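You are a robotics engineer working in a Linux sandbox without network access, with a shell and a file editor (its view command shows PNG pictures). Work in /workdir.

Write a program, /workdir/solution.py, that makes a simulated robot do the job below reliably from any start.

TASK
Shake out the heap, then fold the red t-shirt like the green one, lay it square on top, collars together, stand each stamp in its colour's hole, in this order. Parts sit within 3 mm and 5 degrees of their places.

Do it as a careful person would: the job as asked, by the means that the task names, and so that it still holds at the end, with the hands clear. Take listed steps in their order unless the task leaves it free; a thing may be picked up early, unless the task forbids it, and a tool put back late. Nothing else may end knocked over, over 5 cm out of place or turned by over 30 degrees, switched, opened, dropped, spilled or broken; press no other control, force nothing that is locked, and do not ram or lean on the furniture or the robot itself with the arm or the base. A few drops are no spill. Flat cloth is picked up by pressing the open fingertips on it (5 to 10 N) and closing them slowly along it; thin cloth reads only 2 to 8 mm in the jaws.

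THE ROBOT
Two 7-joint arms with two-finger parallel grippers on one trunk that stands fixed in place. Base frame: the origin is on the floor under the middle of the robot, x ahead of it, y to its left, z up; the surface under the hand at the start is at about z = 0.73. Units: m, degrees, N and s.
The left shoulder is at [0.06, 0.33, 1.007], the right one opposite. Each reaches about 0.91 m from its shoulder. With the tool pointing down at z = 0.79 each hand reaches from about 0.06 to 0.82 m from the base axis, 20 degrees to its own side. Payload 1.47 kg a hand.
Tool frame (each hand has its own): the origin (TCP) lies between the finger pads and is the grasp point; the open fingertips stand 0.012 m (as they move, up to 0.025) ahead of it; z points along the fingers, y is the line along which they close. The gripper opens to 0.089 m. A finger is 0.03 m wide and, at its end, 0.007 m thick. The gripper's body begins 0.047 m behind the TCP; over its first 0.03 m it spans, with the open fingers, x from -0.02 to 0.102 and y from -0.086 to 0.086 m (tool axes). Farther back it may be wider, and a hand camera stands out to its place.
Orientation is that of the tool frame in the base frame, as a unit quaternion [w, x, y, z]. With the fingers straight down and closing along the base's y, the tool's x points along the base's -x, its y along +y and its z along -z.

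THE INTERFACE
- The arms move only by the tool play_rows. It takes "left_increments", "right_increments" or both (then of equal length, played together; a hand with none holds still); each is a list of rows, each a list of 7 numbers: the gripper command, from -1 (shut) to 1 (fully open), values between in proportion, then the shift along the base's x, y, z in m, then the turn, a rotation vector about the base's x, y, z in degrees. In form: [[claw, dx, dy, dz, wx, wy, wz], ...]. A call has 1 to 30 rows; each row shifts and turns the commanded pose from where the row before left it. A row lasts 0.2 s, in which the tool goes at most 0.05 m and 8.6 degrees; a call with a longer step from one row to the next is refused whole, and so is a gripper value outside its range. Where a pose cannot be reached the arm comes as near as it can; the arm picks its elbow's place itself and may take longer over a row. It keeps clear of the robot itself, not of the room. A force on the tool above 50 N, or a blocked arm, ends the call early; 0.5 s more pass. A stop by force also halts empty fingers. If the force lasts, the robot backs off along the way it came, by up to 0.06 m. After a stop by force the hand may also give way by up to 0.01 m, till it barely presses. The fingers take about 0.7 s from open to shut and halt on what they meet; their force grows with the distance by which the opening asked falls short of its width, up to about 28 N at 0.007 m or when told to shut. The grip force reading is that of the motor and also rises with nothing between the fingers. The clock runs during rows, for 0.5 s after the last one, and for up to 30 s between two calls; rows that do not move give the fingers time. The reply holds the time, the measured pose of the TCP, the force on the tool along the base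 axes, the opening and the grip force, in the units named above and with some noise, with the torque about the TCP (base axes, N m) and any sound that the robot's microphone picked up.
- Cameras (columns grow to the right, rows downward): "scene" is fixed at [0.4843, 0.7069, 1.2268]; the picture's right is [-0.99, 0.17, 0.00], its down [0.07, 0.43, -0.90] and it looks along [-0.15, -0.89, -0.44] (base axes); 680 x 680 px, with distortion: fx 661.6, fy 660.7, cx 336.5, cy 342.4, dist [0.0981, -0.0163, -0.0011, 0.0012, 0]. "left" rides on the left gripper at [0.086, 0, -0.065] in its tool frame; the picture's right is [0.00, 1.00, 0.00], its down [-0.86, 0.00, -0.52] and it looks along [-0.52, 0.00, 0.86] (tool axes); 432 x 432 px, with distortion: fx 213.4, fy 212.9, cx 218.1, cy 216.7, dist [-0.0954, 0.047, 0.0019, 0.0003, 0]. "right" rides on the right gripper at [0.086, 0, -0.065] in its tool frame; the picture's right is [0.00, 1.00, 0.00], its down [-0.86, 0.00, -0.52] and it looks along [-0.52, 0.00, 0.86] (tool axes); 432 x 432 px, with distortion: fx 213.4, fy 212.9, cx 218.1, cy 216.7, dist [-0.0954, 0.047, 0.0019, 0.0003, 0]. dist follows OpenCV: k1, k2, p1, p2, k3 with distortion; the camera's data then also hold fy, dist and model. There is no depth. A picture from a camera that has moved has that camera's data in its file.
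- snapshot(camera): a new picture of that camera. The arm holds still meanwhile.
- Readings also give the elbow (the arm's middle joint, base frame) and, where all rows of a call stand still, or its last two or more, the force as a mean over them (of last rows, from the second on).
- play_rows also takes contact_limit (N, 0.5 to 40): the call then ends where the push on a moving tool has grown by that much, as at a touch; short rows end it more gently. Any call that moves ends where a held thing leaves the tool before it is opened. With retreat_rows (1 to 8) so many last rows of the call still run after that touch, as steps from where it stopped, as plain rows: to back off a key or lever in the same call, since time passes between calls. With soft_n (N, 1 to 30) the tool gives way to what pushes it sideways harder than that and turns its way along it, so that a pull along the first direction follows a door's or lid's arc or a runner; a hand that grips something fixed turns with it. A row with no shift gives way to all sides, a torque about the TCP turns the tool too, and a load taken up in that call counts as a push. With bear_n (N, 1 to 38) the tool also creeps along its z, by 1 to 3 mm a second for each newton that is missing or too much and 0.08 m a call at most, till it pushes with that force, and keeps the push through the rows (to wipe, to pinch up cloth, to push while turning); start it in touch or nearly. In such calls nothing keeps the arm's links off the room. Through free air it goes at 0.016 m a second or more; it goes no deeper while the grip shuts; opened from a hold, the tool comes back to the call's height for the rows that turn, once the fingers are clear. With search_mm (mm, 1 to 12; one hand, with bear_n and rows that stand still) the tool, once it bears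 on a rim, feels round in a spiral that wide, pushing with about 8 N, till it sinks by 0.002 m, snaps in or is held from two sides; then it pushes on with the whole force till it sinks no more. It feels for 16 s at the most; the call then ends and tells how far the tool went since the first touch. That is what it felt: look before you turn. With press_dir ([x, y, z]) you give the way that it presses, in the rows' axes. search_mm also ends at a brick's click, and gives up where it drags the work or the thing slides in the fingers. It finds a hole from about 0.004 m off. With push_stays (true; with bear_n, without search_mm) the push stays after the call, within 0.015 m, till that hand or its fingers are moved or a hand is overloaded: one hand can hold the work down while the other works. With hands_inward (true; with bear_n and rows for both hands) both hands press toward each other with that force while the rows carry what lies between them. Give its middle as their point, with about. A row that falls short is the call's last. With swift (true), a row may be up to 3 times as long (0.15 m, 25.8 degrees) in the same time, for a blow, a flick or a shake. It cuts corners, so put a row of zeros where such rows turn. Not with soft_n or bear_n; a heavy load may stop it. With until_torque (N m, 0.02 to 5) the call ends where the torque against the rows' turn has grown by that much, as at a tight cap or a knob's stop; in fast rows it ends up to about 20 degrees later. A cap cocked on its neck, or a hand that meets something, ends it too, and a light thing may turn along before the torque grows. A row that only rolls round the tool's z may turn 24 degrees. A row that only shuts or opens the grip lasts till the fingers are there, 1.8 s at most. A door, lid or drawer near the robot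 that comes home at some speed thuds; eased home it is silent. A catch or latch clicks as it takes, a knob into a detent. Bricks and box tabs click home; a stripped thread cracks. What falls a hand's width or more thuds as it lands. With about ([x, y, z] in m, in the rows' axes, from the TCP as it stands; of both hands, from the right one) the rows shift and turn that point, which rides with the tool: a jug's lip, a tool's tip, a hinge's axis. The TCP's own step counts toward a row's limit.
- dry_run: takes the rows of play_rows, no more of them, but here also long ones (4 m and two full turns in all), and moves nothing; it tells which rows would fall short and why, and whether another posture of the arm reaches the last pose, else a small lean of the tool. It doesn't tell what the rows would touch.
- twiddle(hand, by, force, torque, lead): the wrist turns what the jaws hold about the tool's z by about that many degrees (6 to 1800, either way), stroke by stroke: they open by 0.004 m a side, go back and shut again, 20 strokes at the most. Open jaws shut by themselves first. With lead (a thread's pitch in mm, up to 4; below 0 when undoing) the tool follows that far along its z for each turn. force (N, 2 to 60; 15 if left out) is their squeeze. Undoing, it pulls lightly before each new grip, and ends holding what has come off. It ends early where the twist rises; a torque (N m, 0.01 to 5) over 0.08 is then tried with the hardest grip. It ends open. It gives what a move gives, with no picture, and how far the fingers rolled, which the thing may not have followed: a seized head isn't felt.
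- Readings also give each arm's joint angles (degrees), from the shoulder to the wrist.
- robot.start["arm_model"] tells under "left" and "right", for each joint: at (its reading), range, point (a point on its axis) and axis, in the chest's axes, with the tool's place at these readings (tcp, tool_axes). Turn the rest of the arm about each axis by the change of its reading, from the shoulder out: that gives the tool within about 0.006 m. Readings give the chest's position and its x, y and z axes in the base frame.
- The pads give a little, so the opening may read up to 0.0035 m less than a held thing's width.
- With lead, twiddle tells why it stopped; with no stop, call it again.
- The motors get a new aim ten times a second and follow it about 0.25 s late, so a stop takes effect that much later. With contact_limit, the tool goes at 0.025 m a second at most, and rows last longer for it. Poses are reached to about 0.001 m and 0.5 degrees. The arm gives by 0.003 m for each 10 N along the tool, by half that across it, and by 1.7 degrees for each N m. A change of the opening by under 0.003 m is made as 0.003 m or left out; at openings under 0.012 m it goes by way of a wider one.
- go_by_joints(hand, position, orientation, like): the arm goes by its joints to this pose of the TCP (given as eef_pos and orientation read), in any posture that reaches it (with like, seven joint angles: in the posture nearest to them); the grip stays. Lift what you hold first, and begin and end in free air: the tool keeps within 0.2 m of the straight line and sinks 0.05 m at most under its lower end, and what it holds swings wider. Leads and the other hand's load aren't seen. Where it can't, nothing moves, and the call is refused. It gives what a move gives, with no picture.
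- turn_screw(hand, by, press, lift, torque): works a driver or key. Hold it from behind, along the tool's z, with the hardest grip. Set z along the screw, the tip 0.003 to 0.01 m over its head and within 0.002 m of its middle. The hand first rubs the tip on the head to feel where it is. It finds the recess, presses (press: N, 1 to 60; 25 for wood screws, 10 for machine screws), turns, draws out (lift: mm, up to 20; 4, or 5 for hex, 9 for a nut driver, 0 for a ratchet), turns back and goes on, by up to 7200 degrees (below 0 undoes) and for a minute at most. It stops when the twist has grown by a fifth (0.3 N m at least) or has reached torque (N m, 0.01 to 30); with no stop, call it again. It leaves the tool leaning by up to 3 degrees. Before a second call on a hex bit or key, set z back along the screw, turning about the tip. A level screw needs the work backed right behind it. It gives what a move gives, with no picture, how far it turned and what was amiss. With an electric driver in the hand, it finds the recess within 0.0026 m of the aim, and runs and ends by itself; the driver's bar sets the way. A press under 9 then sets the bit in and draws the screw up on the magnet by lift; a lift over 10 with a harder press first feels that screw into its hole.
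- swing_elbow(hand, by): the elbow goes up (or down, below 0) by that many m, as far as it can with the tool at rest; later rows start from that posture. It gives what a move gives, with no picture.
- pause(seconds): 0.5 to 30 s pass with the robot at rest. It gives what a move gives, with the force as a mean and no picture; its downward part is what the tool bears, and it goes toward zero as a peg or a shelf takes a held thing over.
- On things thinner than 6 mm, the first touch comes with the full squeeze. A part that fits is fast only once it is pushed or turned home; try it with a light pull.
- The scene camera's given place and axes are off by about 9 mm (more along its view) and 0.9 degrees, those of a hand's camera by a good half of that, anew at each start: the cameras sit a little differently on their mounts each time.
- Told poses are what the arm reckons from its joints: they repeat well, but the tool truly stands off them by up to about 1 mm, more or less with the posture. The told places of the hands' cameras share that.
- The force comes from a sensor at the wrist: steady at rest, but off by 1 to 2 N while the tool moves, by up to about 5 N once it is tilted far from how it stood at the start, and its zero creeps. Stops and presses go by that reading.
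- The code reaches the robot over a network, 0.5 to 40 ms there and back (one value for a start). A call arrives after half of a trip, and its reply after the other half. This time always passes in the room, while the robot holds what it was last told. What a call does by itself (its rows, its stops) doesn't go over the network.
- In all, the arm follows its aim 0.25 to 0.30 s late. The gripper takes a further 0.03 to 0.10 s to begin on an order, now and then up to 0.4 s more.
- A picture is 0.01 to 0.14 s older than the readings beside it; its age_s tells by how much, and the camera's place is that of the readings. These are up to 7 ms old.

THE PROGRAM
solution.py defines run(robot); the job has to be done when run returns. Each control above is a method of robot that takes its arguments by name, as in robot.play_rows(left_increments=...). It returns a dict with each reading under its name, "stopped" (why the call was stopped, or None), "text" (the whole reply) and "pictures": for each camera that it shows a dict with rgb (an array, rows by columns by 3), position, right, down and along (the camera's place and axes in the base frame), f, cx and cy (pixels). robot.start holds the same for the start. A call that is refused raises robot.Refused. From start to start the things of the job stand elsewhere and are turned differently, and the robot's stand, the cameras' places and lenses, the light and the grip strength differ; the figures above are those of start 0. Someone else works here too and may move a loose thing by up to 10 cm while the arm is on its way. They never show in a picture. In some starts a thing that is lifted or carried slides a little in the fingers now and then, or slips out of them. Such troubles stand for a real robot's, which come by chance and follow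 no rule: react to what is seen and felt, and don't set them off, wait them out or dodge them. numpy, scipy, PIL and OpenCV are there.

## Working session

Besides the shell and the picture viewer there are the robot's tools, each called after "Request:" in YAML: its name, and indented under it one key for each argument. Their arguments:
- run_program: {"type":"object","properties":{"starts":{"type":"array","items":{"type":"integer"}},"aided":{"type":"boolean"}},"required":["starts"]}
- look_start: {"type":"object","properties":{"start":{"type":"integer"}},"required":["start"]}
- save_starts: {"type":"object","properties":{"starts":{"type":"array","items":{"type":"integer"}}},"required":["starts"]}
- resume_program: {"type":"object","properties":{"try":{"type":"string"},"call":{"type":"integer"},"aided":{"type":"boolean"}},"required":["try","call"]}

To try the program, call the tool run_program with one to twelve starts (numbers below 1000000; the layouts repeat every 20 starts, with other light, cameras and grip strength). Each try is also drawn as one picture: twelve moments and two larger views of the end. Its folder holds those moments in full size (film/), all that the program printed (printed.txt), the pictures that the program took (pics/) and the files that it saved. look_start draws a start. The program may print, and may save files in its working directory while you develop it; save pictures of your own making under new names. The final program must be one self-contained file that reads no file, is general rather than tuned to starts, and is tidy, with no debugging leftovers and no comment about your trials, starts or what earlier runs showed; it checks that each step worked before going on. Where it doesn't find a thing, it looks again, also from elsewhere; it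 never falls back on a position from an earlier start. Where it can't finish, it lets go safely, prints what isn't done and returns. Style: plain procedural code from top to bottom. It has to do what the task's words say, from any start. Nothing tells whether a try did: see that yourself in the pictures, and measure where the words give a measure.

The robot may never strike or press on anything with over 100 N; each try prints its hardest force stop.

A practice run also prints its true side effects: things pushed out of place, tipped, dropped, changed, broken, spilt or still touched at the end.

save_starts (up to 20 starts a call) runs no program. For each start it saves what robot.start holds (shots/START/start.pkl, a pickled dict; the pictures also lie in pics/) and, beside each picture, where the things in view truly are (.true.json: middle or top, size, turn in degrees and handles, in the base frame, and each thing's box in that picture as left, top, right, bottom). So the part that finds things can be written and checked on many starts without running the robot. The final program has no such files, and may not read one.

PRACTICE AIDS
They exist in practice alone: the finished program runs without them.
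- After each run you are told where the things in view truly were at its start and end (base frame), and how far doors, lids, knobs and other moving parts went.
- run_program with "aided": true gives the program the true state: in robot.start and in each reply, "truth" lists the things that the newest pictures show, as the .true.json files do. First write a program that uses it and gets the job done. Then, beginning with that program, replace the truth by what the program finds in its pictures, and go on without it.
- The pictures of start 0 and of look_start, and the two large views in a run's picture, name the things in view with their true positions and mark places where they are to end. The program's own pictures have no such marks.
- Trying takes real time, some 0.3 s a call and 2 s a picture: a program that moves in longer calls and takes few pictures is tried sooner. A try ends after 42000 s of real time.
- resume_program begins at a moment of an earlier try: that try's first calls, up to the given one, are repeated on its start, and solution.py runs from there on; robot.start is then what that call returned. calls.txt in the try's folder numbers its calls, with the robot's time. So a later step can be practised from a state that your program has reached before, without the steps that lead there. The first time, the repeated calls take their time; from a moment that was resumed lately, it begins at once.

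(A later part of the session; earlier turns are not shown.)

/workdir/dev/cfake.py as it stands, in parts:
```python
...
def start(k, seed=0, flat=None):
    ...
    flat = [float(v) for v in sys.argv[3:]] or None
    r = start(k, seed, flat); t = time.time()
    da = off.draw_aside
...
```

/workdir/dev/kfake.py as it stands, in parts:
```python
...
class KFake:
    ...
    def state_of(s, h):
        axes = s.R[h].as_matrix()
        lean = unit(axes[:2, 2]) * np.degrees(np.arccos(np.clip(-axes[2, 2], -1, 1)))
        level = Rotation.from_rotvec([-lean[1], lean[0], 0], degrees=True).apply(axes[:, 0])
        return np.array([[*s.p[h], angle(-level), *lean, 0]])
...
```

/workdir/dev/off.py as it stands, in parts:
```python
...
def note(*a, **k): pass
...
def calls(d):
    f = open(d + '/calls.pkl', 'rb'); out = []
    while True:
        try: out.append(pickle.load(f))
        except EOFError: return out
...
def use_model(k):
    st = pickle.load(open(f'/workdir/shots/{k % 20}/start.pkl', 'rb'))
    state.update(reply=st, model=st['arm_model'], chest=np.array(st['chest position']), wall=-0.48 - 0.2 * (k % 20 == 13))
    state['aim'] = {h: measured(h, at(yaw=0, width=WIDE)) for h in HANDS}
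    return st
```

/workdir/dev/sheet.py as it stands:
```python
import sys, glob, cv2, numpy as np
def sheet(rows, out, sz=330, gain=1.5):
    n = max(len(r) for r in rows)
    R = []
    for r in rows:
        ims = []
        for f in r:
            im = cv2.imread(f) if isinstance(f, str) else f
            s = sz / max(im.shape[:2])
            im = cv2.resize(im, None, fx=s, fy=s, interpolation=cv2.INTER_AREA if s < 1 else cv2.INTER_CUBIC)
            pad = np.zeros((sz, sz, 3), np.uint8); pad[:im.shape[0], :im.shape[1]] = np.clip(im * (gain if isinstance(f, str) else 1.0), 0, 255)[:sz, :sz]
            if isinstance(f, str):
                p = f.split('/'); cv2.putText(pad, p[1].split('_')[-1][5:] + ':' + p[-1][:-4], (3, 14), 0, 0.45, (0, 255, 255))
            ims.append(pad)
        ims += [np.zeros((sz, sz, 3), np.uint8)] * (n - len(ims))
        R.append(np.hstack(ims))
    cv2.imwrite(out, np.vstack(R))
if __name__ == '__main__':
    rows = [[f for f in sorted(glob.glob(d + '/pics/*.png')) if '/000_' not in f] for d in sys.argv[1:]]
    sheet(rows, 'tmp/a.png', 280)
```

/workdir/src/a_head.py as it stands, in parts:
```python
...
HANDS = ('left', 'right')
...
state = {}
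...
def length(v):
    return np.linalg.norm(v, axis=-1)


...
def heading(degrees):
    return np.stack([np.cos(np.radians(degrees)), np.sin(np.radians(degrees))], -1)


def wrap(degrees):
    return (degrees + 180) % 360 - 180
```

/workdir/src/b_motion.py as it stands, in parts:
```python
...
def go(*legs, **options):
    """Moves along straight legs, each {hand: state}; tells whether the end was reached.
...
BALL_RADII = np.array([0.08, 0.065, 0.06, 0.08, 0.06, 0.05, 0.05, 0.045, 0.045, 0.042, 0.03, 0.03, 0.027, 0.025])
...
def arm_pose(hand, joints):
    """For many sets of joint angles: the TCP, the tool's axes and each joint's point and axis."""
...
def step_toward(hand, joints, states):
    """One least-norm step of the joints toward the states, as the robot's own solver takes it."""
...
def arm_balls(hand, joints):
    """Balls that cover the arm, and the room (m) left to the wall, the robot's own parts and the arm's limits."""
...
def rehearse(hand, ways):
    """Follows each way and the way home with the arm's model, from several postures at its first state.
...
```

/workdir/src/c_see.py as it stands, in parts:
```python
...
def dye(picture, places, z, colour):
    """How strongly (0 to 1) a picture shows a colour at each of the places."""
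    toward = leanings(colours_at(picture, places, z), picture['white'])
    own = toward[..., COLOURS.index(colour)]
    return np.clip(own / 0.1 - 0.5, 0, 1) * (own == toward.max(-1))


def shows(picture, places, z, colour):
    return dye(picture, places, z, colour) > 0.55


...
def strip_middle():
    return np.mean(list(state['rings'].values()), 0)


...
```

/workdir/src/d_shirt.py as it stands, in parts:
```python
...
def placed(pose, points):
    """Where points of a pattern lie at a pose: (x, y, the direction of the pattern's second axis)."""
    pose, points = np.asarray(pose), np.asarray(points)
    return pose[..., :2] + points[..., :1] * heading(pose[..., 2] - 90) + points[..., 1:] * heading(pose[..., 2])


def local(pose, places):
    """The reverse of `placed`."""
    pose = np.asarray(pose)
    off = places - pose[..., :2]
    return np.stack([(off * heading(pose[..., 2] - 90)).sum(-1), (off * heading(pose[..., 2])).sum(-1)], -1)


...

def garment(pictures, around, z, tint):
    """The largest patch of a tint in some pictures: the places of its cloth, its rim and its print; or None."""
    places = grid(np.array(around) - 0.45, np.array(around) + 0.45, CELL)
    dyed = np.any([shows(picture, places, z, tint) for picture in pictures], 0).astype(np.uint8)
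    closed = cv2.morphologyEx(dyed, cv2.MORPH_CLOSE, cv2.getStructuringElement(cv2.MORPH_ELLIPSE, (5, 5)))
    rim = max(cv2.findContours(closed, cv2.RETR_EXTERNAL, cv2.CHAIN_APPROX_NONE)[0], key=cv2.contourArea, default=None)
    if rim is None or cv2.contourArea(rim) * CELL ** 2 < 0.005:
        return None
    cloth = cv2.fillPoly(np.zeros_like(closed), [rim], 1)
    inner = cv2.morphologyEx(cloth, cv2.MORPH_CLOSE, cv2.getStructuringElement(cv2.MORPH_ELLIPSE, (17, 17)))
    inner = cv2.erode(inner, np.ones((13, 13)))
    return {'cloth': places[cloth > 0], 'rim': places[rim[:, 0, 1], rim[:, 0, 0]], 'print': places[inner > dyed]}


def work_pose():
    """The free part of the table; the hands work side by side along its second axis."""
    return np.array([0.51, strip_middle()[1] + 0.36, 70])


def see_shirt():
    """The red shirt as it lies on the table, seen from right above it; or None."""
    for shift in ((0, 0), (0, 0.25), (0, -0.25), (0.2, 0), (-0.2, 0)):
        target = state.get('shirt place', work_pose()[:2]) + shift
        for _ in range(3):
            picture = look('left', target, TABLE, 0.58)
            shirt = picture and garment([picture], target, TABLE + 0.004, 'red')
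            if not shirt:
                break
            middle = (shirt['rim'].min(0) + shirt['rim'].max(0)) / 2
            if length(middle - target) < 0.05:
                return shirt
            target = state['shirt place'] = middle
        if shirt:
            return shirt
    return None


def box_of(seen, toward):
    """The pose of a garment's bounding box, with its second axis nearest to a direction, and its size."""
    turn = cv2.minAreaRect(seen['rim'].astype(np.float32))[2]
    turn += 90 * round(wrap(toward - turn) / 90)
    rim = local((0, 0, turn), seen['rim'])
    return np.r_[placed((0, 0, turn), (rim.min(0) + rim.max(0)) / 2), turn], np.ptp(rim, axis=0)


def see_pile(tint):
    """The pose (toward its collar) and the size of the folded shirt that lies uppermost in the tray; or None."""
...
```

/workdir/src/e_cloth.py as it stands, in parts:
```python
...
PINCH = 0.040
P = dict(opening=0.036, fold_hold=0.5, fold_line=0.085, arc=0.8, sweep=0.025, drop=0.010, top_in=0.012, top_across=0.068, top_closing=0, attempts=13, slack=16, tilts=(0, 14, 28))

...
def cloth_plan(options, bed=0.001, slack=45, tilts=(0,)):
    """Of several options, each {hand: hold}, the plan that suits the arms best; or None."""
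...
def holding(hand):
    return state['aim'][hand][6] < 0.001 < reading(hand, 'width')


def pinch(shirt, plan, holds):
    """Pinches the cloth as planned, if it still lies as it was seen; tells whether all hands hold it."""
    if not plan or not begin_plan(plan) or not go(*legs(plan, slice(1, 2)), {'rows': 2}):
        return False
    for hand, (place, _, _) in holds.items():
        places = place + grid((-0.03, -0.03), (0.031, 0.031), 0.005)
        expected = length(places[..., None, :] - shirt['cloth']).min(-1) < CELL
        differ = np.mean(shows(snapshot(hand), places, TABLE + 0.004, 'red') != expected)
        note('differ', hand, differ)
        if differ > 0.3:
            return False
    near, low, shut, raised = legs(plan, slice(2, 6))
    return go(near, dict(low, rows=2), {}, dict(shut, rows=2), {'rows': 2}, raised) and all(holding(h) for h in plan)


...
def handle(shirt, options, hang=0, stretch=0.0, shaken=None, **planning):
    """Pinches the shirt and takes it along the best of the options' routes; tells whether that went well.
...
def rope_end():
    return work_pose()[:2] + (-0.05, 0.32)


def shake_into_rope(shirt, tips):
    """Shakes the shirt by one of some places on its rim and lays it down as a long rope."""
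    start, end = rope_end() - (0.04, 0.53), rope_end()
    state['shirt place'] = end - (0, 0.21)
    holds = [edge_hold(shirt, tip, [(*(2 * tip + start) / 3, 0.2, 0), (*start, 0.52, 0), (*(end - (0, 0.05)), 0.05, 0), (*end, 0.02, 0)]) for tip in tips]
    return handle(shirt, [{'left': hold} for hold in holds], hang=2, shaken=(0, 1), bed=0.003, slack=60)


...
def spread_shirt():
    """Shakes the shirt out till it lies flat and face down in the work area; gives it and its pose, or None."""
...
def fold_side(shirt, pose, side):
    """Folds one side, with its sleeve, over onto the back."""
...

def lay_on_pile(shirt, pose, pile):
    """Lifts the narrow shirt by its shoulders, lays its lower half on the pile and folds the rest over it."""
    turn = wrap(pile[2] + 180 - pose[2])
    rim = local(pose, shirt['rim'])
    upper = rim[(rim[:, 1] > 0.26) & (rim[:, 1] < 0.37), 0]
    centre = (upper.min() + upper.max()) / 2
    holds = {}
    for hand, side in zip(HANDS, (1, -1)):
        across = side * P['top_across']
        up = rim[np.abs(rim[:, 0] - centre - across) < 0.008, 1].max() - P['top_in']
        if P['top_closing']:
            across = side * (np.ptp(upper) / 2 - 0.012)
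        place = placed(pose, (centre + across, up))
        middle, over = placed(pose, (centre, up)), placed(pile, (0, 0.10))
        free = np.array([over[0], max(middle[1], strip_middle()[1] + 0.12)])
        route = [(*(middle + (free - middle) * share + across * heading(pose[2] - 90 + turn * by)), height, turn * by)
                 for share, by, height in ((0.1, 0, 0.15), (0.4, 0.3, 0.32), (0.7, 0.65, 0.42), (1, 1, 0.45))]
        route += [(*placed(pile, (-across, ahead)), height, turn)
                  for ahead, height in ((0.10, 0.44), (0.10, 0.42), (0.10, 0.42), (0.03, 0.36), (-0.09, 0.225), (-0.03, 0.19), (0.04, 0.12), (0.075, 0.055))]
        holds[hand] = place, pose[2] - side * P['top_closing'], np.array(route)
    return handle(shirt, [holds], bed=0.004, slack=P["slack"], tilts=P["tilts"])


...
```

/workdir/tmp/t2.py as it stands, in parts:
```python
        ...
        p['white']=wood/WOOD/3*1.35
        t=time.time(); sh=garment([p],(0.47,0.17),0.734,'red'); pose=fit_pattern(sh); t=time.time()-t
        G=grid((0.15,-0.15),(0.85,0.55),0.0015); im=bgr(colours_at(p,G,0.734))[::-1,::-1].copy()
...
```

View /workdir/tmp/a.png

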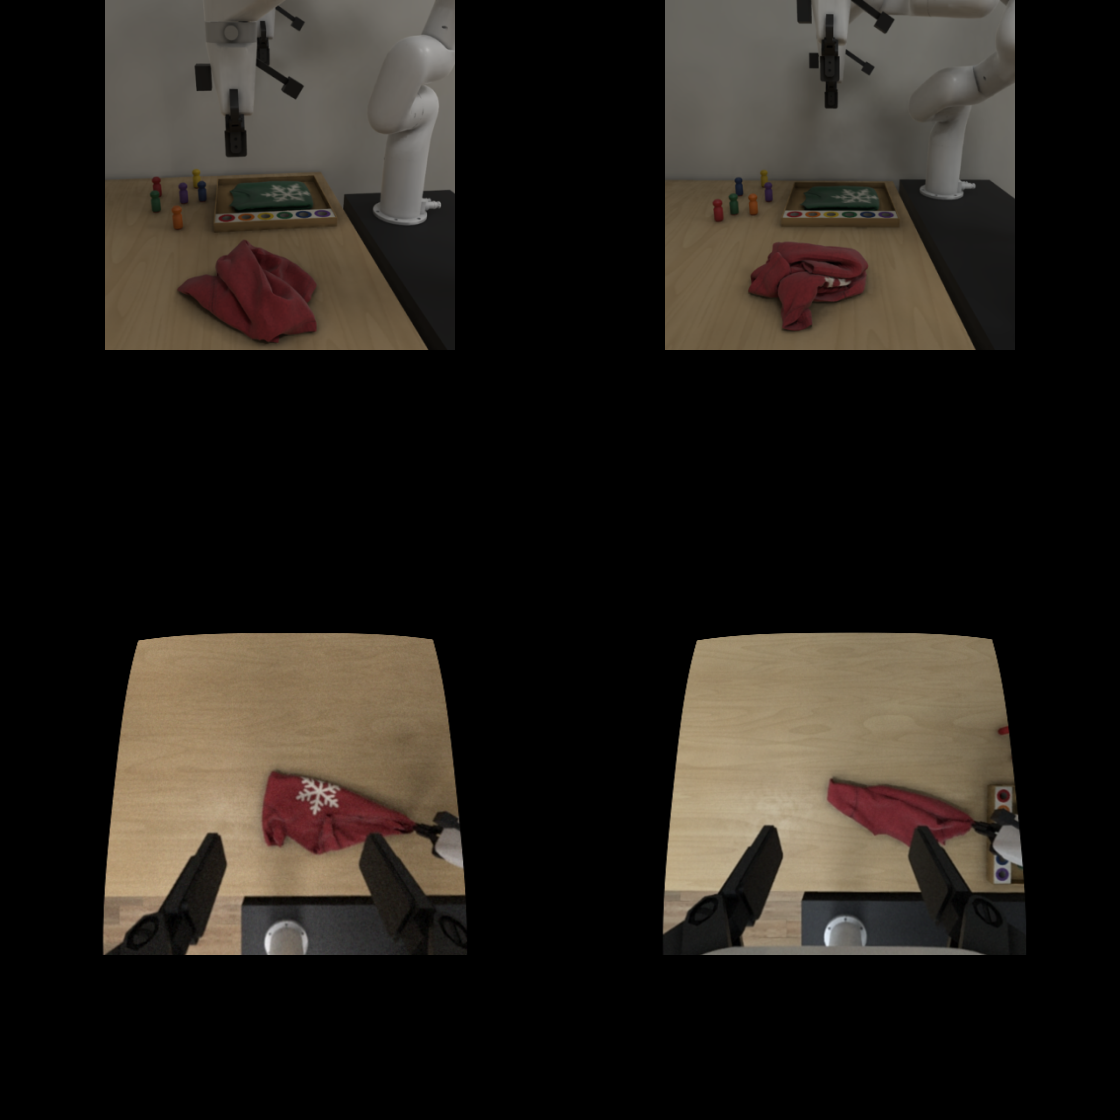

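```bash
cd /workdir; python3 - <<'E'
s=open('src/d_shirt.py').read()
s=s.replace("""def garment(pictures, around, z, tint):
    \"\"\"The largest patch of a tint in some pictures: the places of its cloth, its rim and its print; or None.\"\"\"""","""def garment(picture, around, z, tint):
    \"\"\"The largest patch of a tint in a picture: the places of its cloth, its rim and its print; or None.\"\"\"""")
s=s.replace("dyed = np.any([shows(picture, places, z, tint) for picture in pictures], 0).astype(np.uint8)","dyed = np.uint8(dye(picture, places, z, tint) > 0.3)")
s=s.replace("garment([picture]","garment(picture")
open('src/d_shirt.py','w').write(s)
s=open('tmp/t2.py').read().replace("garment([p]","garment(p"); open('tmp/t2.py','w').write(s)

s=open('src/e_cloth.py').read()
s=s.replace("return work_pose()[:2] + (-0.05, 0.32)","return np.array([0.46, max(work_pose()[1], 0.23) + 0.32])")
s=s.replace("shaken=(0, 1), bed=0.003","shaken=heading(50), bed=0.003")
s=s.replace("""    return go(near, dict(low, rows=2), {}, dict(shut, rows=2), {'rows': 2}, raised) and all(holding(h) for h in plan)""",
"""    return go(near, dict(low, rows=2)) and go(dict(shut, rows=2), {'rows': 2}, raised) and all(holding(h) for h in plan)""")
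a=s.index("def lay_on_pile")
s=s[:a]+'''def by_its_end(shirt, pose, stations, bed):
    """Takes the narrow shirt with both hands by the end that `pose` points to, and along some stations.

    A station is (x, y, height, turn) for the middle of that end.
    """
    rim, holds = local(pose, shirt['rim']), {}
    for hand, side in zip(HANDS, (1, -1)):
        across = side * P['top_across']
        up = rim[np.abs(rim[:, 0] - across) < 0.008, 1].max() - P['top_in']
        route = [(*placed((x, y, pose[2] + turn), (across, up)), height, turn) for x, y, height, turn in stations]
        holds[hand] = placed(pose, (across, up)), pose[2] - side * P['top_closing'], np.array(route)
    return handle(shirt, [holds], bed=bed, slack=P['slack'], tilts=P['tilts'])


def end_of(shirt, toward):
    """The pose of the middle of one end of the narrow shirt, and the shirt's length."""
    box, size = box_of(shirt, toward)
    rim = local(box, shirt['rim'])
    near = rim[(rim[:, 1] > size[1] / 2 - 0.14) & (rim[:, 1] < size[1] / 2 - 0.04), 0]
    return np.r_[placed(box, ((near.min() + near.max()) / 2, size[1] / 2)), box[2]], size[1]


def way_to_pile(end, span, pile, height):
    """The stations that lift the shirt by an end, turn it and bring it over the pile's collar."""
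    turn = wrap(pile[2] + 180 - end[2])
    over = placed(pile, (0, 0.10))
    free = np.array([over[0], max(end[1], strip_middle()[1] + 0.12)])
    return [(*(end[:2] + (free - end[:2]) * share), height * rise, turn * by)
            for share, by, rise in ((0.1, 0, 0.33), (0.4, 0.3, 0.7), (0.7, 0.65, 0.93), (1, 1, 1))], turn


def lay_on_pile(shirt, toward, pile):
    """Lifts the narrow shirt by its shoulders, lays its lower half on the pile and folds the rest over it."""
    end, span = end_of(shirt, toward)
    stations, turn = way_to_pile(end, span, pile, 0.45)
    stations += [(*placed(pile, (0, ahead)), height, turn)
                 for ahead, height in ((0.08, 0.44), (0.08, 0.42), (0.08, 0.42), (0.01, 0.36), (-0.11, 0.225), (-0.05, 0.19), (0.02, 0.12), (0.055, 0.055))]
    return by_its_end(shirt, end, stations, P['bed'])


def fold_in_half(shirt, toward):
    """Draws the narrow shirt within reach by its shoulders and lays them over onto its hem."""
    end, span = end_of(shirt, toward)
    draw = np.clip((placed(end, (0, -span))[1] - 0.25) / 0.94, 0.03, 0.17)
    stations = [(*placed(end, (0, up)), height, 0) for up, height in ((0.02, 0.03), (draw - 0.014, 0.06))]
    middle, radius = draw - 0.215 + 0.012, 0.19
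    stations += [(*placed(end, (0, middle + 0.02 + (radius - 0.01) * cos)), 0.024 + 0.15 * sin, 0) for cos, sin in heading(np.array([45, 75, 110, 145, 180]))]
    state['shirt place'] = placed(end, (0, draw - 0.3))
    return by_its_end(shirt, end, stations, P['bed'])


def carry_to_pile(shirt, toward, pile):
    """Lifts the folded shirt by its fold and lays it on the pile, its collar first."""
    end, span = end_of(shirt, toward)
    stations, turn = way_to_pile(end, span, pile, 0.29)
    stations += [(*placed(pile, (0, ahead)), height, turn)
                 for ahead, height in ((0.10, 0.28), (0.10, 0.25), (0.10, 0.25), (0.05, 0.21), (-0.05, 0.11), (-0.115, 0.045))]
    return by_its_end(shirt, end, stations, P['bed'] + 0.002)


def fold_shirt():
    """Spreads the shirt, folds it and lays it on the green one; tells whether it lies there neatly."""
    spread = spread_shirt()
    if spread is None:
        return False
    shirt, pose = spread
    for side in (1, -1):
        done = fold_side(shirt, pose, side)
        shirt = see_shirt()
        note('FOLDED', side, done, box_of(shirt, pose[2]))
    pile = see_pile('green')
    note('PILE', pile)
    if P['way'] == 'A':
        done = lay_on_pile(shirt, pose[2], pile[0])
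    else:
        done = fold_in_half(shirt, pose[2])
        shirt = see_shirt()
        note('FOLDED', 0, done, box_of(shirt, pose[2]))
        done = carry_to_pile(shirt, pose[2], pile[0])
    note('LAID', done, see_pile('red'))
    return done
'''
s=s.replace("attempts=13,","attempts=10, way='A', bed=0.003,")
open('src/e_cloth.py','w').write(s)
s=open('dev/cfake.py').read()
s=s.replace("    r = start(k, seed, flat); t","    P.update(eval(os.environ.get('P', '{}')))\n    r = start(k, seed, flat); t")
open('dev/cfake.py','w').write(s)
E
export OMP_NUM_THREADS=1
(P="dict(way='F',fold_hold=1.0)" timeout 550 python3 dev/cfake.py 0 1 0.578 0.42 250 > tmp/o1 2>&1 &
P="dict(way='F',fold_hold=1.0)" timeout 550 python3 dev/cfake.py 13 2 0.578 0.22 250 > tmp/o2 2>&1; wait); cat tmp/o1 tmp/o2
```

```text
SHIRT 0  area 0.1402 print 35 [  0.5789   0.4199 250.    ] misfit 0.0149 0.0121 hem 0.0015 0.0014 shoulder 0.0027 0.0009 cuffs [1, -1] ahead 0.0005
option -0.0305 0.0523
FOLDED 1 False (array([   0.5072,    0.2274, -110.1707]), array([0.4808, 0.4153]))
option 0.0306 0.1118
FOLDED -1 True (array([  0.4353,   0.2525, 251.1049]), array([0.3239, 0.4169]))
PILE (array([ 0.3675, -0.268 ,  0.    ]), array([0.176, 0.218]))
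option 0.0204 0.065
FOLDED 0 True (array([   0.4366,    0.2198, -128.991 ]), array([0.2492, 0.2207]))
option 0.0073 0.0625
LAID False None
cloth s 9 robot s 119 real 10 worst [0.0255 0.0183 0.0091] 0.0024134491947867486
SHIRT 0  area 0.1402 print 38 [  0.5768   0.2201 250.    ] misfit 0.0127 0.0178 hem 0.0012 0.0011 shoulder 0.0015 0.0011 cuffs [1, -1] ahead -0.0016
option 0.0656 0.1308
FOLDED 1 True (array([   0.5796,    0.0011, -111.1613]), array([0.3236, 0.4172]))
option 0.0488 0.1312
FOLDED -1 True (array([  0.5092,   0.0277, 251.2001]), array([0.1685, 0.417 ]))
PILE (array([ 0.3665, -0.468 ,  0.    ]), array([0.176, 0.216]))
option 0.0087 0.0825
FOLDED 0 True (array([  0.5527,   0.0965, 252.5252]), array([0.2043, 0.2066]))
option 0.0334 0.0893
LAID True (array([ 0.3363, -0.4695, -9.3099]), array([0.1527, 0.1933]))
cloth s 21 robot s 132 real 10 worst [0.0475 0.0242 0.0075] 0.000430314272796658
```

```bash
cd /workdir; cat > tmp/t6.py <<'E'
import sys; sys.path.insert(0,'/workdir/dev')
import off
from cfake import *
k=int(sys.argv[1])
def detail(plan):
    for h,(way,j) in plan.items():
        n,first,balls,room=rehearse(h,[way]); print('   ',h,'own room',room.round(3),'yaw',way[0,3].round(),'pinch',way[3].round(3))
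bp=off.best_plan
def spy(ways,costs=None):
    room,plan=bp(ways,costs)
    if len(ways)==2: print('room',round(room,3)); detail(plan)
    return room,plan
off.best_plan=spy
for fh in (0.25,0.5,1.0):
  for shift in ((0,0),(-0.04,0),(0,-0.05)):
    pose=np.array([0.578+shift[0],0.42+shift[1]-0.2*(k==13),250]); r=start(k,0,pose); P['fold_hold']=fh
    sh=see_shirt(); print(fh,shift)
    off.handle=lambda shirt,options,**kw: cloth_plan(options,**kw)
    fold_side(sh,pose,1)
E
OMP_NUM_THREADS=1 python3 tmp/t6.py 0
```

```text
0.25 (0, 0)
room -0.011
    left own room [ 0.071  0.058 -0.05  -0.001  0.069 -0.05  -0.001  0.041 -0.    -0.   ] yaw 70.0 pinch [ 0.43   0.454  0.755 70.     0.     0.     0.036]
    right own room [-0.03  -0.034 -0.045 -0.092 -0.011 -0.027 -0.035 -0.103 -0.161 -0.161] yaw -56.0 pinch [  0.315   0.154   0.755 -56.069   0.     -0.      0.036]
0.25 (-0.04, 0)
room -0.03
    left own room [ 0.056  0.056 -0.025  0.067  0.056 -0.025  0.067  0.039  0.016  0.016] yaw -110.0 pinch [   0.391    0.455    0.755 -110.      -0.      -0.       0.036]
    right own room [-0.03  -0.043 -0.059 -0.092 -0.043 -0.059 -0.068 -0.109 -0.162 -0.162] yaw -56.0 pinch [  0.276   0.153   0.755 -56.069   0.     -0.      0.036]
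0.25 (0, -0.05)
room -0.015
    left own room [ 0.065  0.057 -0.006  0.077  0.057 -0.006  0.077  0.046 -0.05  -0.05 ] yaw -110.0 pinch [   0.43     0.404    0.755 -110.      -0.      -0.       0.036]
    right own room [-0.03  -0.034 -0.045 -0.092 -0.015 -0.035 -0.047 -0.108 -0.163 -0.163] yaw -56.0 pinch [  0.315   0.104   0.755 -56.069   0.     -0.      0.036]
0.5 (0, 0)
room -0.02
    left own room [ 0.071  0.058 -0.05  -0.001  0.069 -0.05  -0.001  0.041 -0.    -0.   ] yaw 70.0 pinch [ 0.43   0.454  0.755 70.     0.     0.     0.036]
    right own room [-0.03  -0.034 -0.045 -0.092 -0.02  -0.033 -0.039 -0.103 -0.161 -0.161] yaw -56.0 pinch [  0.297   0.182   0.755 -56.069   0.     -0.      0.036]
0.5 (-0.04, 0)
room -0.03
    left own room [ 0.056  0.056 -0.025  0.067  0.056 -0.025  0.067  0.039  0.016  0.016] yaw -110.0 pinch [   0.391    0.455    0.755 -110.      -0.      -0.       0.036]
    right own room [-0.03  -0.053 -0.067 -0.092 -0.053 -0.067 -0.073 -0.109 -0.162 -0.162] yaw -56.0 pinch [  0.258   0.181   0.755 -56.069   0.     -0.      0.036]
0.5 (0, -0.05)
room -0.027
    left own room [ 0.065  0.057 -0.006  0.009  0.057 -0.006  0.009  0.046 -0.05  -0.05 ] yaw 70.0 pinch [ 0.43   0.404  0.755 70.     0.     0.     0.036]
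    right own room [-0.03  -0.034 -0.045 -0.092 -0.027 -0.045 -0.055 -0.108 -0.162 -0.162] yaw -56.0 pinch [  0.299   0.13    0.755 -56.069   0.     -0.      0.036]
1.0 (0, 0)
room -0.031
    left own room [ 0.071  0.058 -0.05   0.07   0.069 -0.05   0.07   0.041 -0.    -0.   ] yaw -110.0 pinch [   0.43     0.454    0.755 -110.      -0.      -0.       0.036]
    right own room [-0.031 -0.034 -0.045 -0.092 -0.032 -0.043 -0.045 -0.104 -0.16  -0.161] yaw 76.0 pinch [ 0.263  0.227  0.755 75.711  0.     0.     0.036]
1.0 (-0.04, 0)
room -0.03
    left own room [ 0.056  0.056 -0.025  0.067  0.056 -0.025  0.067  0.039  0.016  0.016] yaw -110.0 pinch [   0.391    0.455    0.755 -110.      -0.      -0.       0.036]
    right own room [-0.03  -0.065 -0.074 -0.092 -0.065 -0.074 -0.074 -0.11  -0.162 -0.162] yaw -104.0 pinch [   0.224    0.226    0.755 -104.289   -0.      -0.       0.036]
1.0 (0, -0.05)
room -0.031
    left own room [ 0.065  0.057 -0.006  0.077  0.057 -0.006  0.077  0.046 -0.05  -0.05 ] yaw -110.0 pinch [   0.43     0.404    0.755 -110.      -0.      -0.       0.036]
    right own room [-0.031 -0.05  -0.065 -0.092 -0.05  -0.065 -0.071 -0.109 -0.162 -0.162] yaw 76.0 pinch [ 0.263  0.177  0.755 75.711  0.     0.     0.036]
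```

```bash
cd /workdir; cat dev/events.py; grep -h "   >" runs/00[4-9]*/log.txt runs/010*/log.txt | sed -E 's/-?[0-9.]+/N/g' | sort | uniq -c | sort -rn | head -30 | cut -c1-260
```

```text
import sys, re
for d in sys.argv[1:]:
    last = ''; n = 0
    for line in open(d + '/log.txt'):
        if line.startswith('#'): last = line
        elif line.startswith('   >') and re.search('reach|stopped|leant', line) and 'swing' not in last and not re.search('as much as was asked|stretched', line):
            n += 1
            if n > 3: continue
            m = re.findall(r'\| (\w) \[([^]]*)\].*?J=(\[[^]]*\])', last)
            print(d.split('start')[-1], last.split()[0], re.sub(r'out of reach, approached as far as the arm can|\(1 is at the shoulder\)|; the commanded.*', '', line[5:].strip())[:110], *['%s %s %s' % (h, [round(float(v), 2) for v in p.split()], j.replace(' ', '')) for h, p, j in m if ('left' in line) == (h == 'l')])
    326    > stops so far: N
    250    > hardest press of base, trunk or arm so far: N N
    159    > stopped in row N (right hand): the force on the tool changed by as much as was asked; the commanded pose now lies on the row's line, as far along as the tool got
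     45    > the right tool went since the first touch: [N, N, N]
     39    > the right forearm leant on something, up to N N
     30    > stopped in row N (right hand): it sank and bears again, or is held from two sides; the commanded pose is now the measured one
     27    > right hand out of reach, approached as far as the arm can: row N (row N: the arm is stretched; short by N m and N degrees)
     25    > stopped in row N (right hand): the arm was blocked (forearm on something outside); the commanded pose is now the measured one
     22    > stops so far: N, the hardest at N N
     19    > right hand out of reach, approached as far as the arm can: row N (row N: joint N at its end (N is at the shoulder); short by N m and N degrees)
     17    > stopped in row N (left hand): the force on the tool changed by as much as was asked; the commanded pose now lies on the row's line, as far along as the tool got
     12    > right hand out of reach, approached as far as the arm can: row N
     12    > left hand out of reach, approached as far as the arm can: row N
      5    > stopped in row N (right hand): the held thing left the tool; the commanded pose is now the measured one
      5    > right hand out of reach, approached as far as the arm can: row N (row N: joint N, N at its end (N is at the shoulder); short by N m and N degrees)
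      4    > stopped in row N (right hand): the arm was blocked; the commanded pose is now the measured one
      4    > left hand out of reach, approached as far as the arm can: row N (row N: the arm would meet the other arm; short by N m and N degrees)
      3    > stopped in row N (right hand): the force on the tool passed its limit at N N (the readings are from after the stop) (hand on the other arm); the commanded pose is now the measured one
      3    > stopped in row N (left hand): the force on the tool passed its limit at N N (the readings are from after the stop) (hand on the other arm); the commanded pose is now the measured one
      3    > left hand out of reach, approached as far as the arm can: row N (row N: the arm is stretched; short by N m and N degrees)
      2    > stopped in row N (right hand): the force on the tool changed by as much as was asked (hand on the other arm); the commanded pose now lies on the row's line, as far along as the tool got
      2    > stopped in row N (left hand): the force on the tool changed by as much as was asked (hand on the other arm); the commanded pose now lies on the row's line, as far along as the tool got
      2    > heard: thud
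      1    > the right upper arm leant on something, up to N N
      1    > stopped in row N (right hand): the arm was blocked (upper arm on something outside); the commanded pose is now the measured one
      1    > left hand out of reach, approached as far as the arm can: row N (row N: joint N at its end (N is at the shoulder); short by N m and N degrees)
```

```bash
cd /workdir; cat > tmp/t7.py <<'E'
import sys,re,glob; sys.path.insert(0,'/workdir/dev')
from off import *
rows=[]
for d in sorted(glob.glob('runs/00[4-9]*')+glob.glob('runs/010*')):
    k=int(d.split('start')[1]); use_model(k); wall=-0.484-0.2*(k%20==13)
    L=open(d+'/log.txt').read().split('\n#')
    for blk in L:
        m=re.search(r'\| r \[([^]]*)\].*?J=(\[[^]]*\])',blk.split('\n')[0])
        if not m: continue
        J=np.array([eval(m[2])],float); tcp,ax,pts,dirs=arm_pose('right',J); balls,_=arm_balls('right',J)
        hit='blocked (' in blk
        rows.append((hit,pts[0,3,1]-wall,(balls[0,:,1]-BALL_RADII).min()-wall,pts[0,5,1]-pts[0,3,1],d[5:],J[0].astype(int).tolist(), 'leant' in blk))
print('HITS'); 
for r in rows:
    if r[0]: print(*[round(float(v),3) for v in r[1:4]],*r[4:])
print('CLEAR lowest with wrist left of elbow')
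for r in sorted([r for r in rows if not r[0] and not r[6] and r[3]>0.05],key=lambda r:r[1])[:25]: print(*[round(float(v),3) for v in r[1:4]],*r[4:])
E
python3 tmp/t7.py
```

```text
Traceback (most recent call last):
  File "/workdir/tmp/t7.py", line 6, in <module>
    L=open(d+'/log.txt').read().split('\n#')
      ~~~~^^^^^^^^^^^^^^
FileNotFoundError: [Errno 2] No such file or directory: 'runs/004_start0/log.txt'
```

```bash
cd /workdir; sed -i 's/runs\/00\[4-9\]\*/runs\/00[5-9]*/; s/    k=int(d.split/    if not os.path.exists(d+"\/log.txt"): continue\n    k=int(d.split/' tmp/t7.py; python3 tmp/t7.py
```

```text
HITS
0.089 -0.004 0.267 005_start0 [-84, 21, 137, 152, -20, 44, 16] True
0.076 -0.016 0.277 005_start0 [-80, 24, 134, 153, -24, 46, 16] True
0.08 -0.014 0.274 005_start0 [-79, 23, 130, 149, -25, 49, 11] True
0.081 -0.017 0.267 005_start0 [-80, 22, 126, 141, -26, 51, 5] True
0.088 -0.014 0.242 005_start0 [-79, 20, 120, 145, -26, 44, 4] True
0.113 -0.0 0.153 005_start0 [-112, 13, 136, 121, -2, 63, -32] True
0.086 -0.006 0.261 005_start1 [-64, 24, 116, 156, -35, 40, 16] True
0.076 -0.016 0.269 005_start11 [-65, 26, 116, 155, -35, 43, 32] True
0.099 -0.012 0.159 005_start15 [54, -19, -26, 108, -8, 89, -176] True
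0.103 -0.008 0.165 005_start15 [55, -18, -26, 108, -8, 89, -176] True
0.103 -0.009 0.165 005_start15 [56, -18, -27, 108, -8, 89, -175] True
0.099 -0.006 0.227 005_start16 [55, -21, -15, 140, -1, 58, -27] True
0.115 -0.001 0.115 005_start16 [34, -19, -16, 125, 3, 70, -35] True
0.079 0.014 0.298 005_start17 [-24, 100, 114, 110, -91, 115, -139] True
0.078 -0.014 0.269 005_start4 [-68, 25, 120, 155, -33, 43, 28] True
0.085 -0.016 0.233 005_start4 [-110, 22, 155, 106, -10, 85, -41] True
0.093 -0.009 0.23 005_start4 [-116, 21, 160, 106, -8, 84, -43] True
0.097 0.002 0.241 005_start5 [-72, 20, 122, 158, -30, 37, 21] True
0.081 -0.011 0.292 005_start5 [-71, 24, 124, 140, -23, 53, -6] True
0.105 -0.011 0.126 007_start0 [-45, 18, 61, 129, -57, 45, -78] True
0.115 -0.001 0.12 007_start0 [-39, 17, 55, 128, -56, 44, -78] True
0.119 0.003 0.117 007_start0 [-38, 16, 54, 128, -55, 43, -79] True
0.12 0.002 0.087 007_start1 [-42, 13, 53, 129, -49, 34, -103] True
0.117 -0.002 0.074 007_start1 [-32, 17, 40, 129, -57, 31, -96] True
0.119 0.001 0.079 009_start8 [-55, 11, 66, 114, -13, 63, 16] True
0.12 0.002 0.072 009_start8 [-58, 10, 68, 114, -11, 64, 15] True
CLEAR lowest with wrist left of elbow
0.099 0.034 0.301 005_start17 [-20, 92, 112, 101, -88, 112, -176] False
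0.099 -0.012 0.159 005_start15 [54, -19, -26, 108, -8, 89, -176] False
0.104 -0.008 0.16 005_start15 [54, -18, -26, 108, -8, 89, -176] False
0.104 -0.008 0.16 005_start15 [54, -18, -26, 108, -8, 89, -176] False
0.104 -0.008 0.16 005_start15 [54, -18, -26, 108, -8, 89, -176] False
0.112 -0.003 0.124 005_start3 [-23, 32, 41, 103, -25, 55, -62] False
0.113 0.048 0.335 005_start15 [162, -94, -84, 105, -100, 92, -171] False
0.123 0.058 0.321 005_start15 [164, -83, -73, 100, -88, 100, -175] False
0.125 0.03 0.285 005_start5 [-60, 16, 112, 117, -16, 75, -13] False
0.127 0.061 0.323 005_start15 [165, -86, -73, 101, -91, 100, -175] False
0.134 0.039 0.283 005_start5 [-59, 14, 111, 117, -15, 74, -12] False
0.135 0.054 0.321 005_start15 [164, -56, -102, 104, -87, 36, -178] False
0.135 0.052 0.317 005_start15 [164, -55, -104, 105, -88, 36, -176] False
0.136 0.026 0.18 005_start4 [-112, 10, 146, 93, -3, 82, -53] False
0.137 0.055 0.325 005_start15 [164, -53, -102, 109, -94, 31, -171] False
0.139 0.02 0.085 005_start2 [15, -21, -1, 126, 10, 73, -38] False
0.139 0.057 0.321 005_start15 [165, -56, -103, 104, -87, 36, -177] False
0.139 0.057 0.319 005_start15 [165, -55, -104, 105, -87, 36, -177] False
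0.14 0.039 0.188 005_start5 [-68, 11, 114, 160, -25, 26, 15] False
0.14 0.057 0.321 005_start15 [165, -54, -104, 107, -90, 31, -175] False
0.14 0.022 0.085 005_start17 [14, -21, 0, 125, 10, 74, -39] False
0.141 0.055 0.311 005_start15 [166, -57, -108, 104, -89, 37, -176] False
0.142 0.056 0.313 005_start15 [166, -56, -108, 106, -89, 34, -176] False
0.143 0.027 0.13 005_start15 [22, -16, 0, 109, 0, 88, -157] False
0.143 0.024 0.065 005_start3 [-15, 16, 25, 106, -13, 46, 17] False
```

```bash
cd /workdir; cat > tmp/t8.py <<'E'
import sys,re,glob; sys.path.insert(0,'/workdir/dev')
from kfake import *
out=[]
for d in ['runs/009_start8','runs/009_start1','runs/010_start22','runs/010_start53','runs/010_start27']:
    k=int(d.split('start')[1]); use_model(k); state['wall']=-0.484-0.2*(k%20==13); prev=None
    for i,(name,kw,r,st) in enumerate(calls(d)):
        if 't' not in r: continue
        if name=='play_rows' and prev and not r['stopped']:
            for h in HANDS:
                rows=kw.get(h+'_increments')
                if not rows: continue
                q=np.array([prev[h+'_joint angles']]); p=np.array(prev[h+'_eef_pos']); R=Rotation.from_quat(np.roll(prev[h+'_orientation'],-1)); q0=q.copy()
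                f=KFake.__new__(KFake)
                for row in rows:
                    p=p+row[1:4]; R=Rotation.from_rotvec(row[4:],degrees=True)*R; f.p={h:p}; f.R={h:R}
                    for _ in range(2): q=step_toward(h,q,f.state_of(h))
                qr=np.array([r[h+'_joint angles']])
                e=arm_pose(h,qr)[2][0,3]-arm_pose(h,q)[2][0,3]
                out.append((abs(e[1]),h,d[5:],i+1,len(rows),e[1].round(3),(arm_pose(h,qr)[2][0,3,1]-state['wall']).round(3),q0[0].round().astype(int).tolist(),q[0].round().astype(int).tolist(),qr[0].round().astype(int).tolist()))
        prev=r
out.sort(key=lambda r:-r[0])
print(len(out),np.percentile([o[0] for o in out],[50,75,90,97]))
for o in out[:22]: print(*o[1:])
E
python3 tmp/t8.py
```

```text
462 [0.001  0.0037 0.0075 0.0116]
right 009_start1 4 6 0.02 0.344 [-86, -21, 78, 93, 20, 92, -26] [-40, -59, 32, 136, 36, 86, -36] [-45, -62, 33, 136, 39, 89, -39]
right 009_start8 4 6 0.018 0.344 [-86, -21, 77, 93, 21, 92, -26] [-41, -60, 32, 136, 36, 86, -36] [-46, -62, 33, 136, 39, 89, -39]
right 010_start53 52 7 -0.015 0.333 [3, -2, 5, 94, 0, 88, 7] [1, -61, 0, 145, -1, 81, 1] [5, -61, -2, 145, -3, 81, 3]
right 010_start53 16 9 0.015 0.532 [-83, -17, 78, 93, 16, 90, -51] [-47, -52, 25, 164, 38, 67, -92] [-51, -54, 29, 163, 40, 69, -94]
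left 010_start22 46 13 0.015 0.926 [49, -12, 17, 142, -25, 14, 56] [47, -27, -44, 112, -18, 88, -26] [52, -29, -47, 112, -21, 89, -24]
right 009_start8 24 8 0.014 0.331 [-80, -14, 78, 94, 14, 90, 15] [-30, -76, 33, 151, 31, 86, 4] [-33, -78, 34, 151, 33, 88, 2]
right 010_start22 4 6 0.014 0.364 [-92, -29, 76, 92, 28, 95, -32] [-47, -63, 34, 135, 40, 90, -40] [-51, -65, 34, 135, 42, 92, -42]
right 010_start53 24 9 0.014 0.567 [-86, -21, 77, 93, 20, 92, 45] [-39, -88, 23, 166, 20, 75, 21] [-42, -90, 25, 166, 23, 76, 18]
right 010_start22 52 7 0.013 0.356 [-91, -29, 76, 92, 28, 95, -48] [-40, -70, 34, 135, 45, 97, -47] [-43, -72, 34, 135, 46, 100, -48]
right 009_start1 24 7 -0.013 0.326 [-74, -9, 75, 94, 8, 89, 20] [-36, -76, 36, 149, 35, 86, 1] [-33, -74, 35, 150, 33, 84, 3]
right 010_start53 4 6 0.013 0.564 [-91, -30, 75, 92, 29, 95, -32] [-47, -63, 34, 135, 40, 90, -40] [-51, -65, 34, 135, 42, 92, -42]
right 010_start27 4 6 0.012 0.364 [-91, -30, 75, 92, 29, 95, -32] [-47, -63, 34, 135, 40, 90, -40] [-51, -65, 34, 135, 42, 92, -42]
right 010_start22 178 13 0.012 0.368 [-90, -29, 75, 93, 28, 95, -81] [-95, -39, 124, 132, 133, 62, -135] [-92, -42, 120, 132, 134, 64, -133]
right 009_start8 6 5 0.012 0.242 [-46, -62, 33, 136, 39, 89, -39] [-82, -16, 77, 93, 16, 90, -22] [-84, -19, 78, 94, 18, 91, -24]
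right 010_start27 52 7 0.012 0.356 [-91, -29, 75, 92, 28, 95, -49] [-40, -70, 34, 135, 45, 98, -47] [-43, -72, 34, 135, 47, 100, -49]
right 010_start27 174 7 0.011 0.356 [-91, -29, 75, 92, 29, 95, -49] [-40, -70, 34, 135, 45, 98, -47] [-43, -72, 34, 135, 46, 100, -48]
right 010_start22 162 7 0.011 0.356 [-91, -30, 76, 92, 29, 95, -49] [-40, -70, 34, 135, 45, 98, -47] [-43, -72, 34, 135, 47, 100, -48]
right 010_start22 188 7 0.011 0.356 [-91, -29, 75, 92, 29, 95, -49] [-40, -70, 34, 135, 45, 98, -47] [-43, -72, 34, 135, 47, 100, -48]
right 010_start22 114 7 0.011 0.356 [-91, -30, 75, 92, 29, 95, -49] [-40, -70, 34, 135, 45, 98, -47] [-43, -72, 34, 135, 46, 100, -48]
right 009_start8 85 10 0.011 0.189 [2, -2, 6, 94, 0, 88, 7] [5, 37, 6, 89, -4, 55, 12] [9, 37, 1, 89, -1, 55, 10]
left 010_start27 34 14 0.011 0.918 [65, 7, 4, 120, -25, 47, 119] [46, -26, -43, 112, -18, 88, 40] [49, -28, -45, 112, -20, 88, 42]
left 010_start53 34 16 0.01 1.117 [75, 19, -7, 119, -51, 13, 96] [45, -26, -43, 112, -18, 88, -14] [49, -28, -45, 112, -20, 88, -12]
```

```bash
cd /workdir; grep -n -B14 -m1 "blocked (" runs/009_start8/log.txt | cut -c1-250; grep -n "ELBOW_TO_WALL" runs/009_start8/solution.py runs/010_start8/solution.py
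```

```text
83-#62 play_rows n=2 t=121.3 dt=1.1 real=1 | r [ 0.2539 -0.1282  0.812 ] w=0.0216 F=[0.1, -0.3, 0.2] J=[-26, -34, 70, 155, 47, 59, 5]
84-#63 SNAP right
85-#64 play_rows n=6 t=123.2 dt=1.9 real=2 | r [ 0.2543 -0.1286  0.7889] w=0.0216 F=[-0.5, -0.4, 1.6] J=[-31, -29, 77, 156, 48, 53, 5]
86-   > stopped in row 6 (right hand): the force on the tool changed by as much as was asked; the commanded pose now lies on the row's line, as far along as the tool got
87-  * depth 0.0029
88-#65 play_rows n=5 t=125.0 dt=1.8 real=2 | r [ 0.2541 -0.1285  0.8603] w=0.0395 F=[-0.2, -0.3, 0.0] J=[-21, -40, 60, 152, 43, 70, 6]
89-#66 SNAP right
90-#67 play_rows n=9 t=128.3 dt=3.3 real=2 | r [ 0.5194 -0.2689  1.1194] w=0.0888 F=[-0.1, 0.0, 0.1] J=[-46, -3, 52, 94, 3, 88, 6]
91-  * stamp blue [ 0.5562 -0.2751] 0.0426 [  0.5562  -0.2751   0.86   180.      -0.       0.       0.044 ] [-77. -11.  76.  94.  10.  89.  -1.]
92-#68 go_by_joints n=0 t=131.5 dt=3.2 real=2 | r [ 0.52   -0.27    1.1195] w=0.0888 F=[0.1, -0.2, 0.1] J=[-73, -8, 74, 94, 8, 88, 1]
93-#69 play_rows n=9 t=134.0 dt=2.5 real=2 | r [ 0.5453 -0.2772  0.9519] w=0.044 F=[-0.2, -0.9, -0.2] J=[-55, 11, 66, 114, -13, 63, 16]
94-   > the right forearm leant on something, up to 78 N
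95-   > hardest press of base, trunk or arm so far: 67 N
96-   > stops so far: 1
97:   > stopped in row 6 (right hand): the arm was blocked (forearm on something outside); the commanded pose is now the measured one
runs/010_start8/solution.py:148:ELBOW_TO_WALL = 0.19
runs/010_start8/solution.py:183:                          elbow[:, 1] - state['wall'] - ELBOW_TO_WALL,
```

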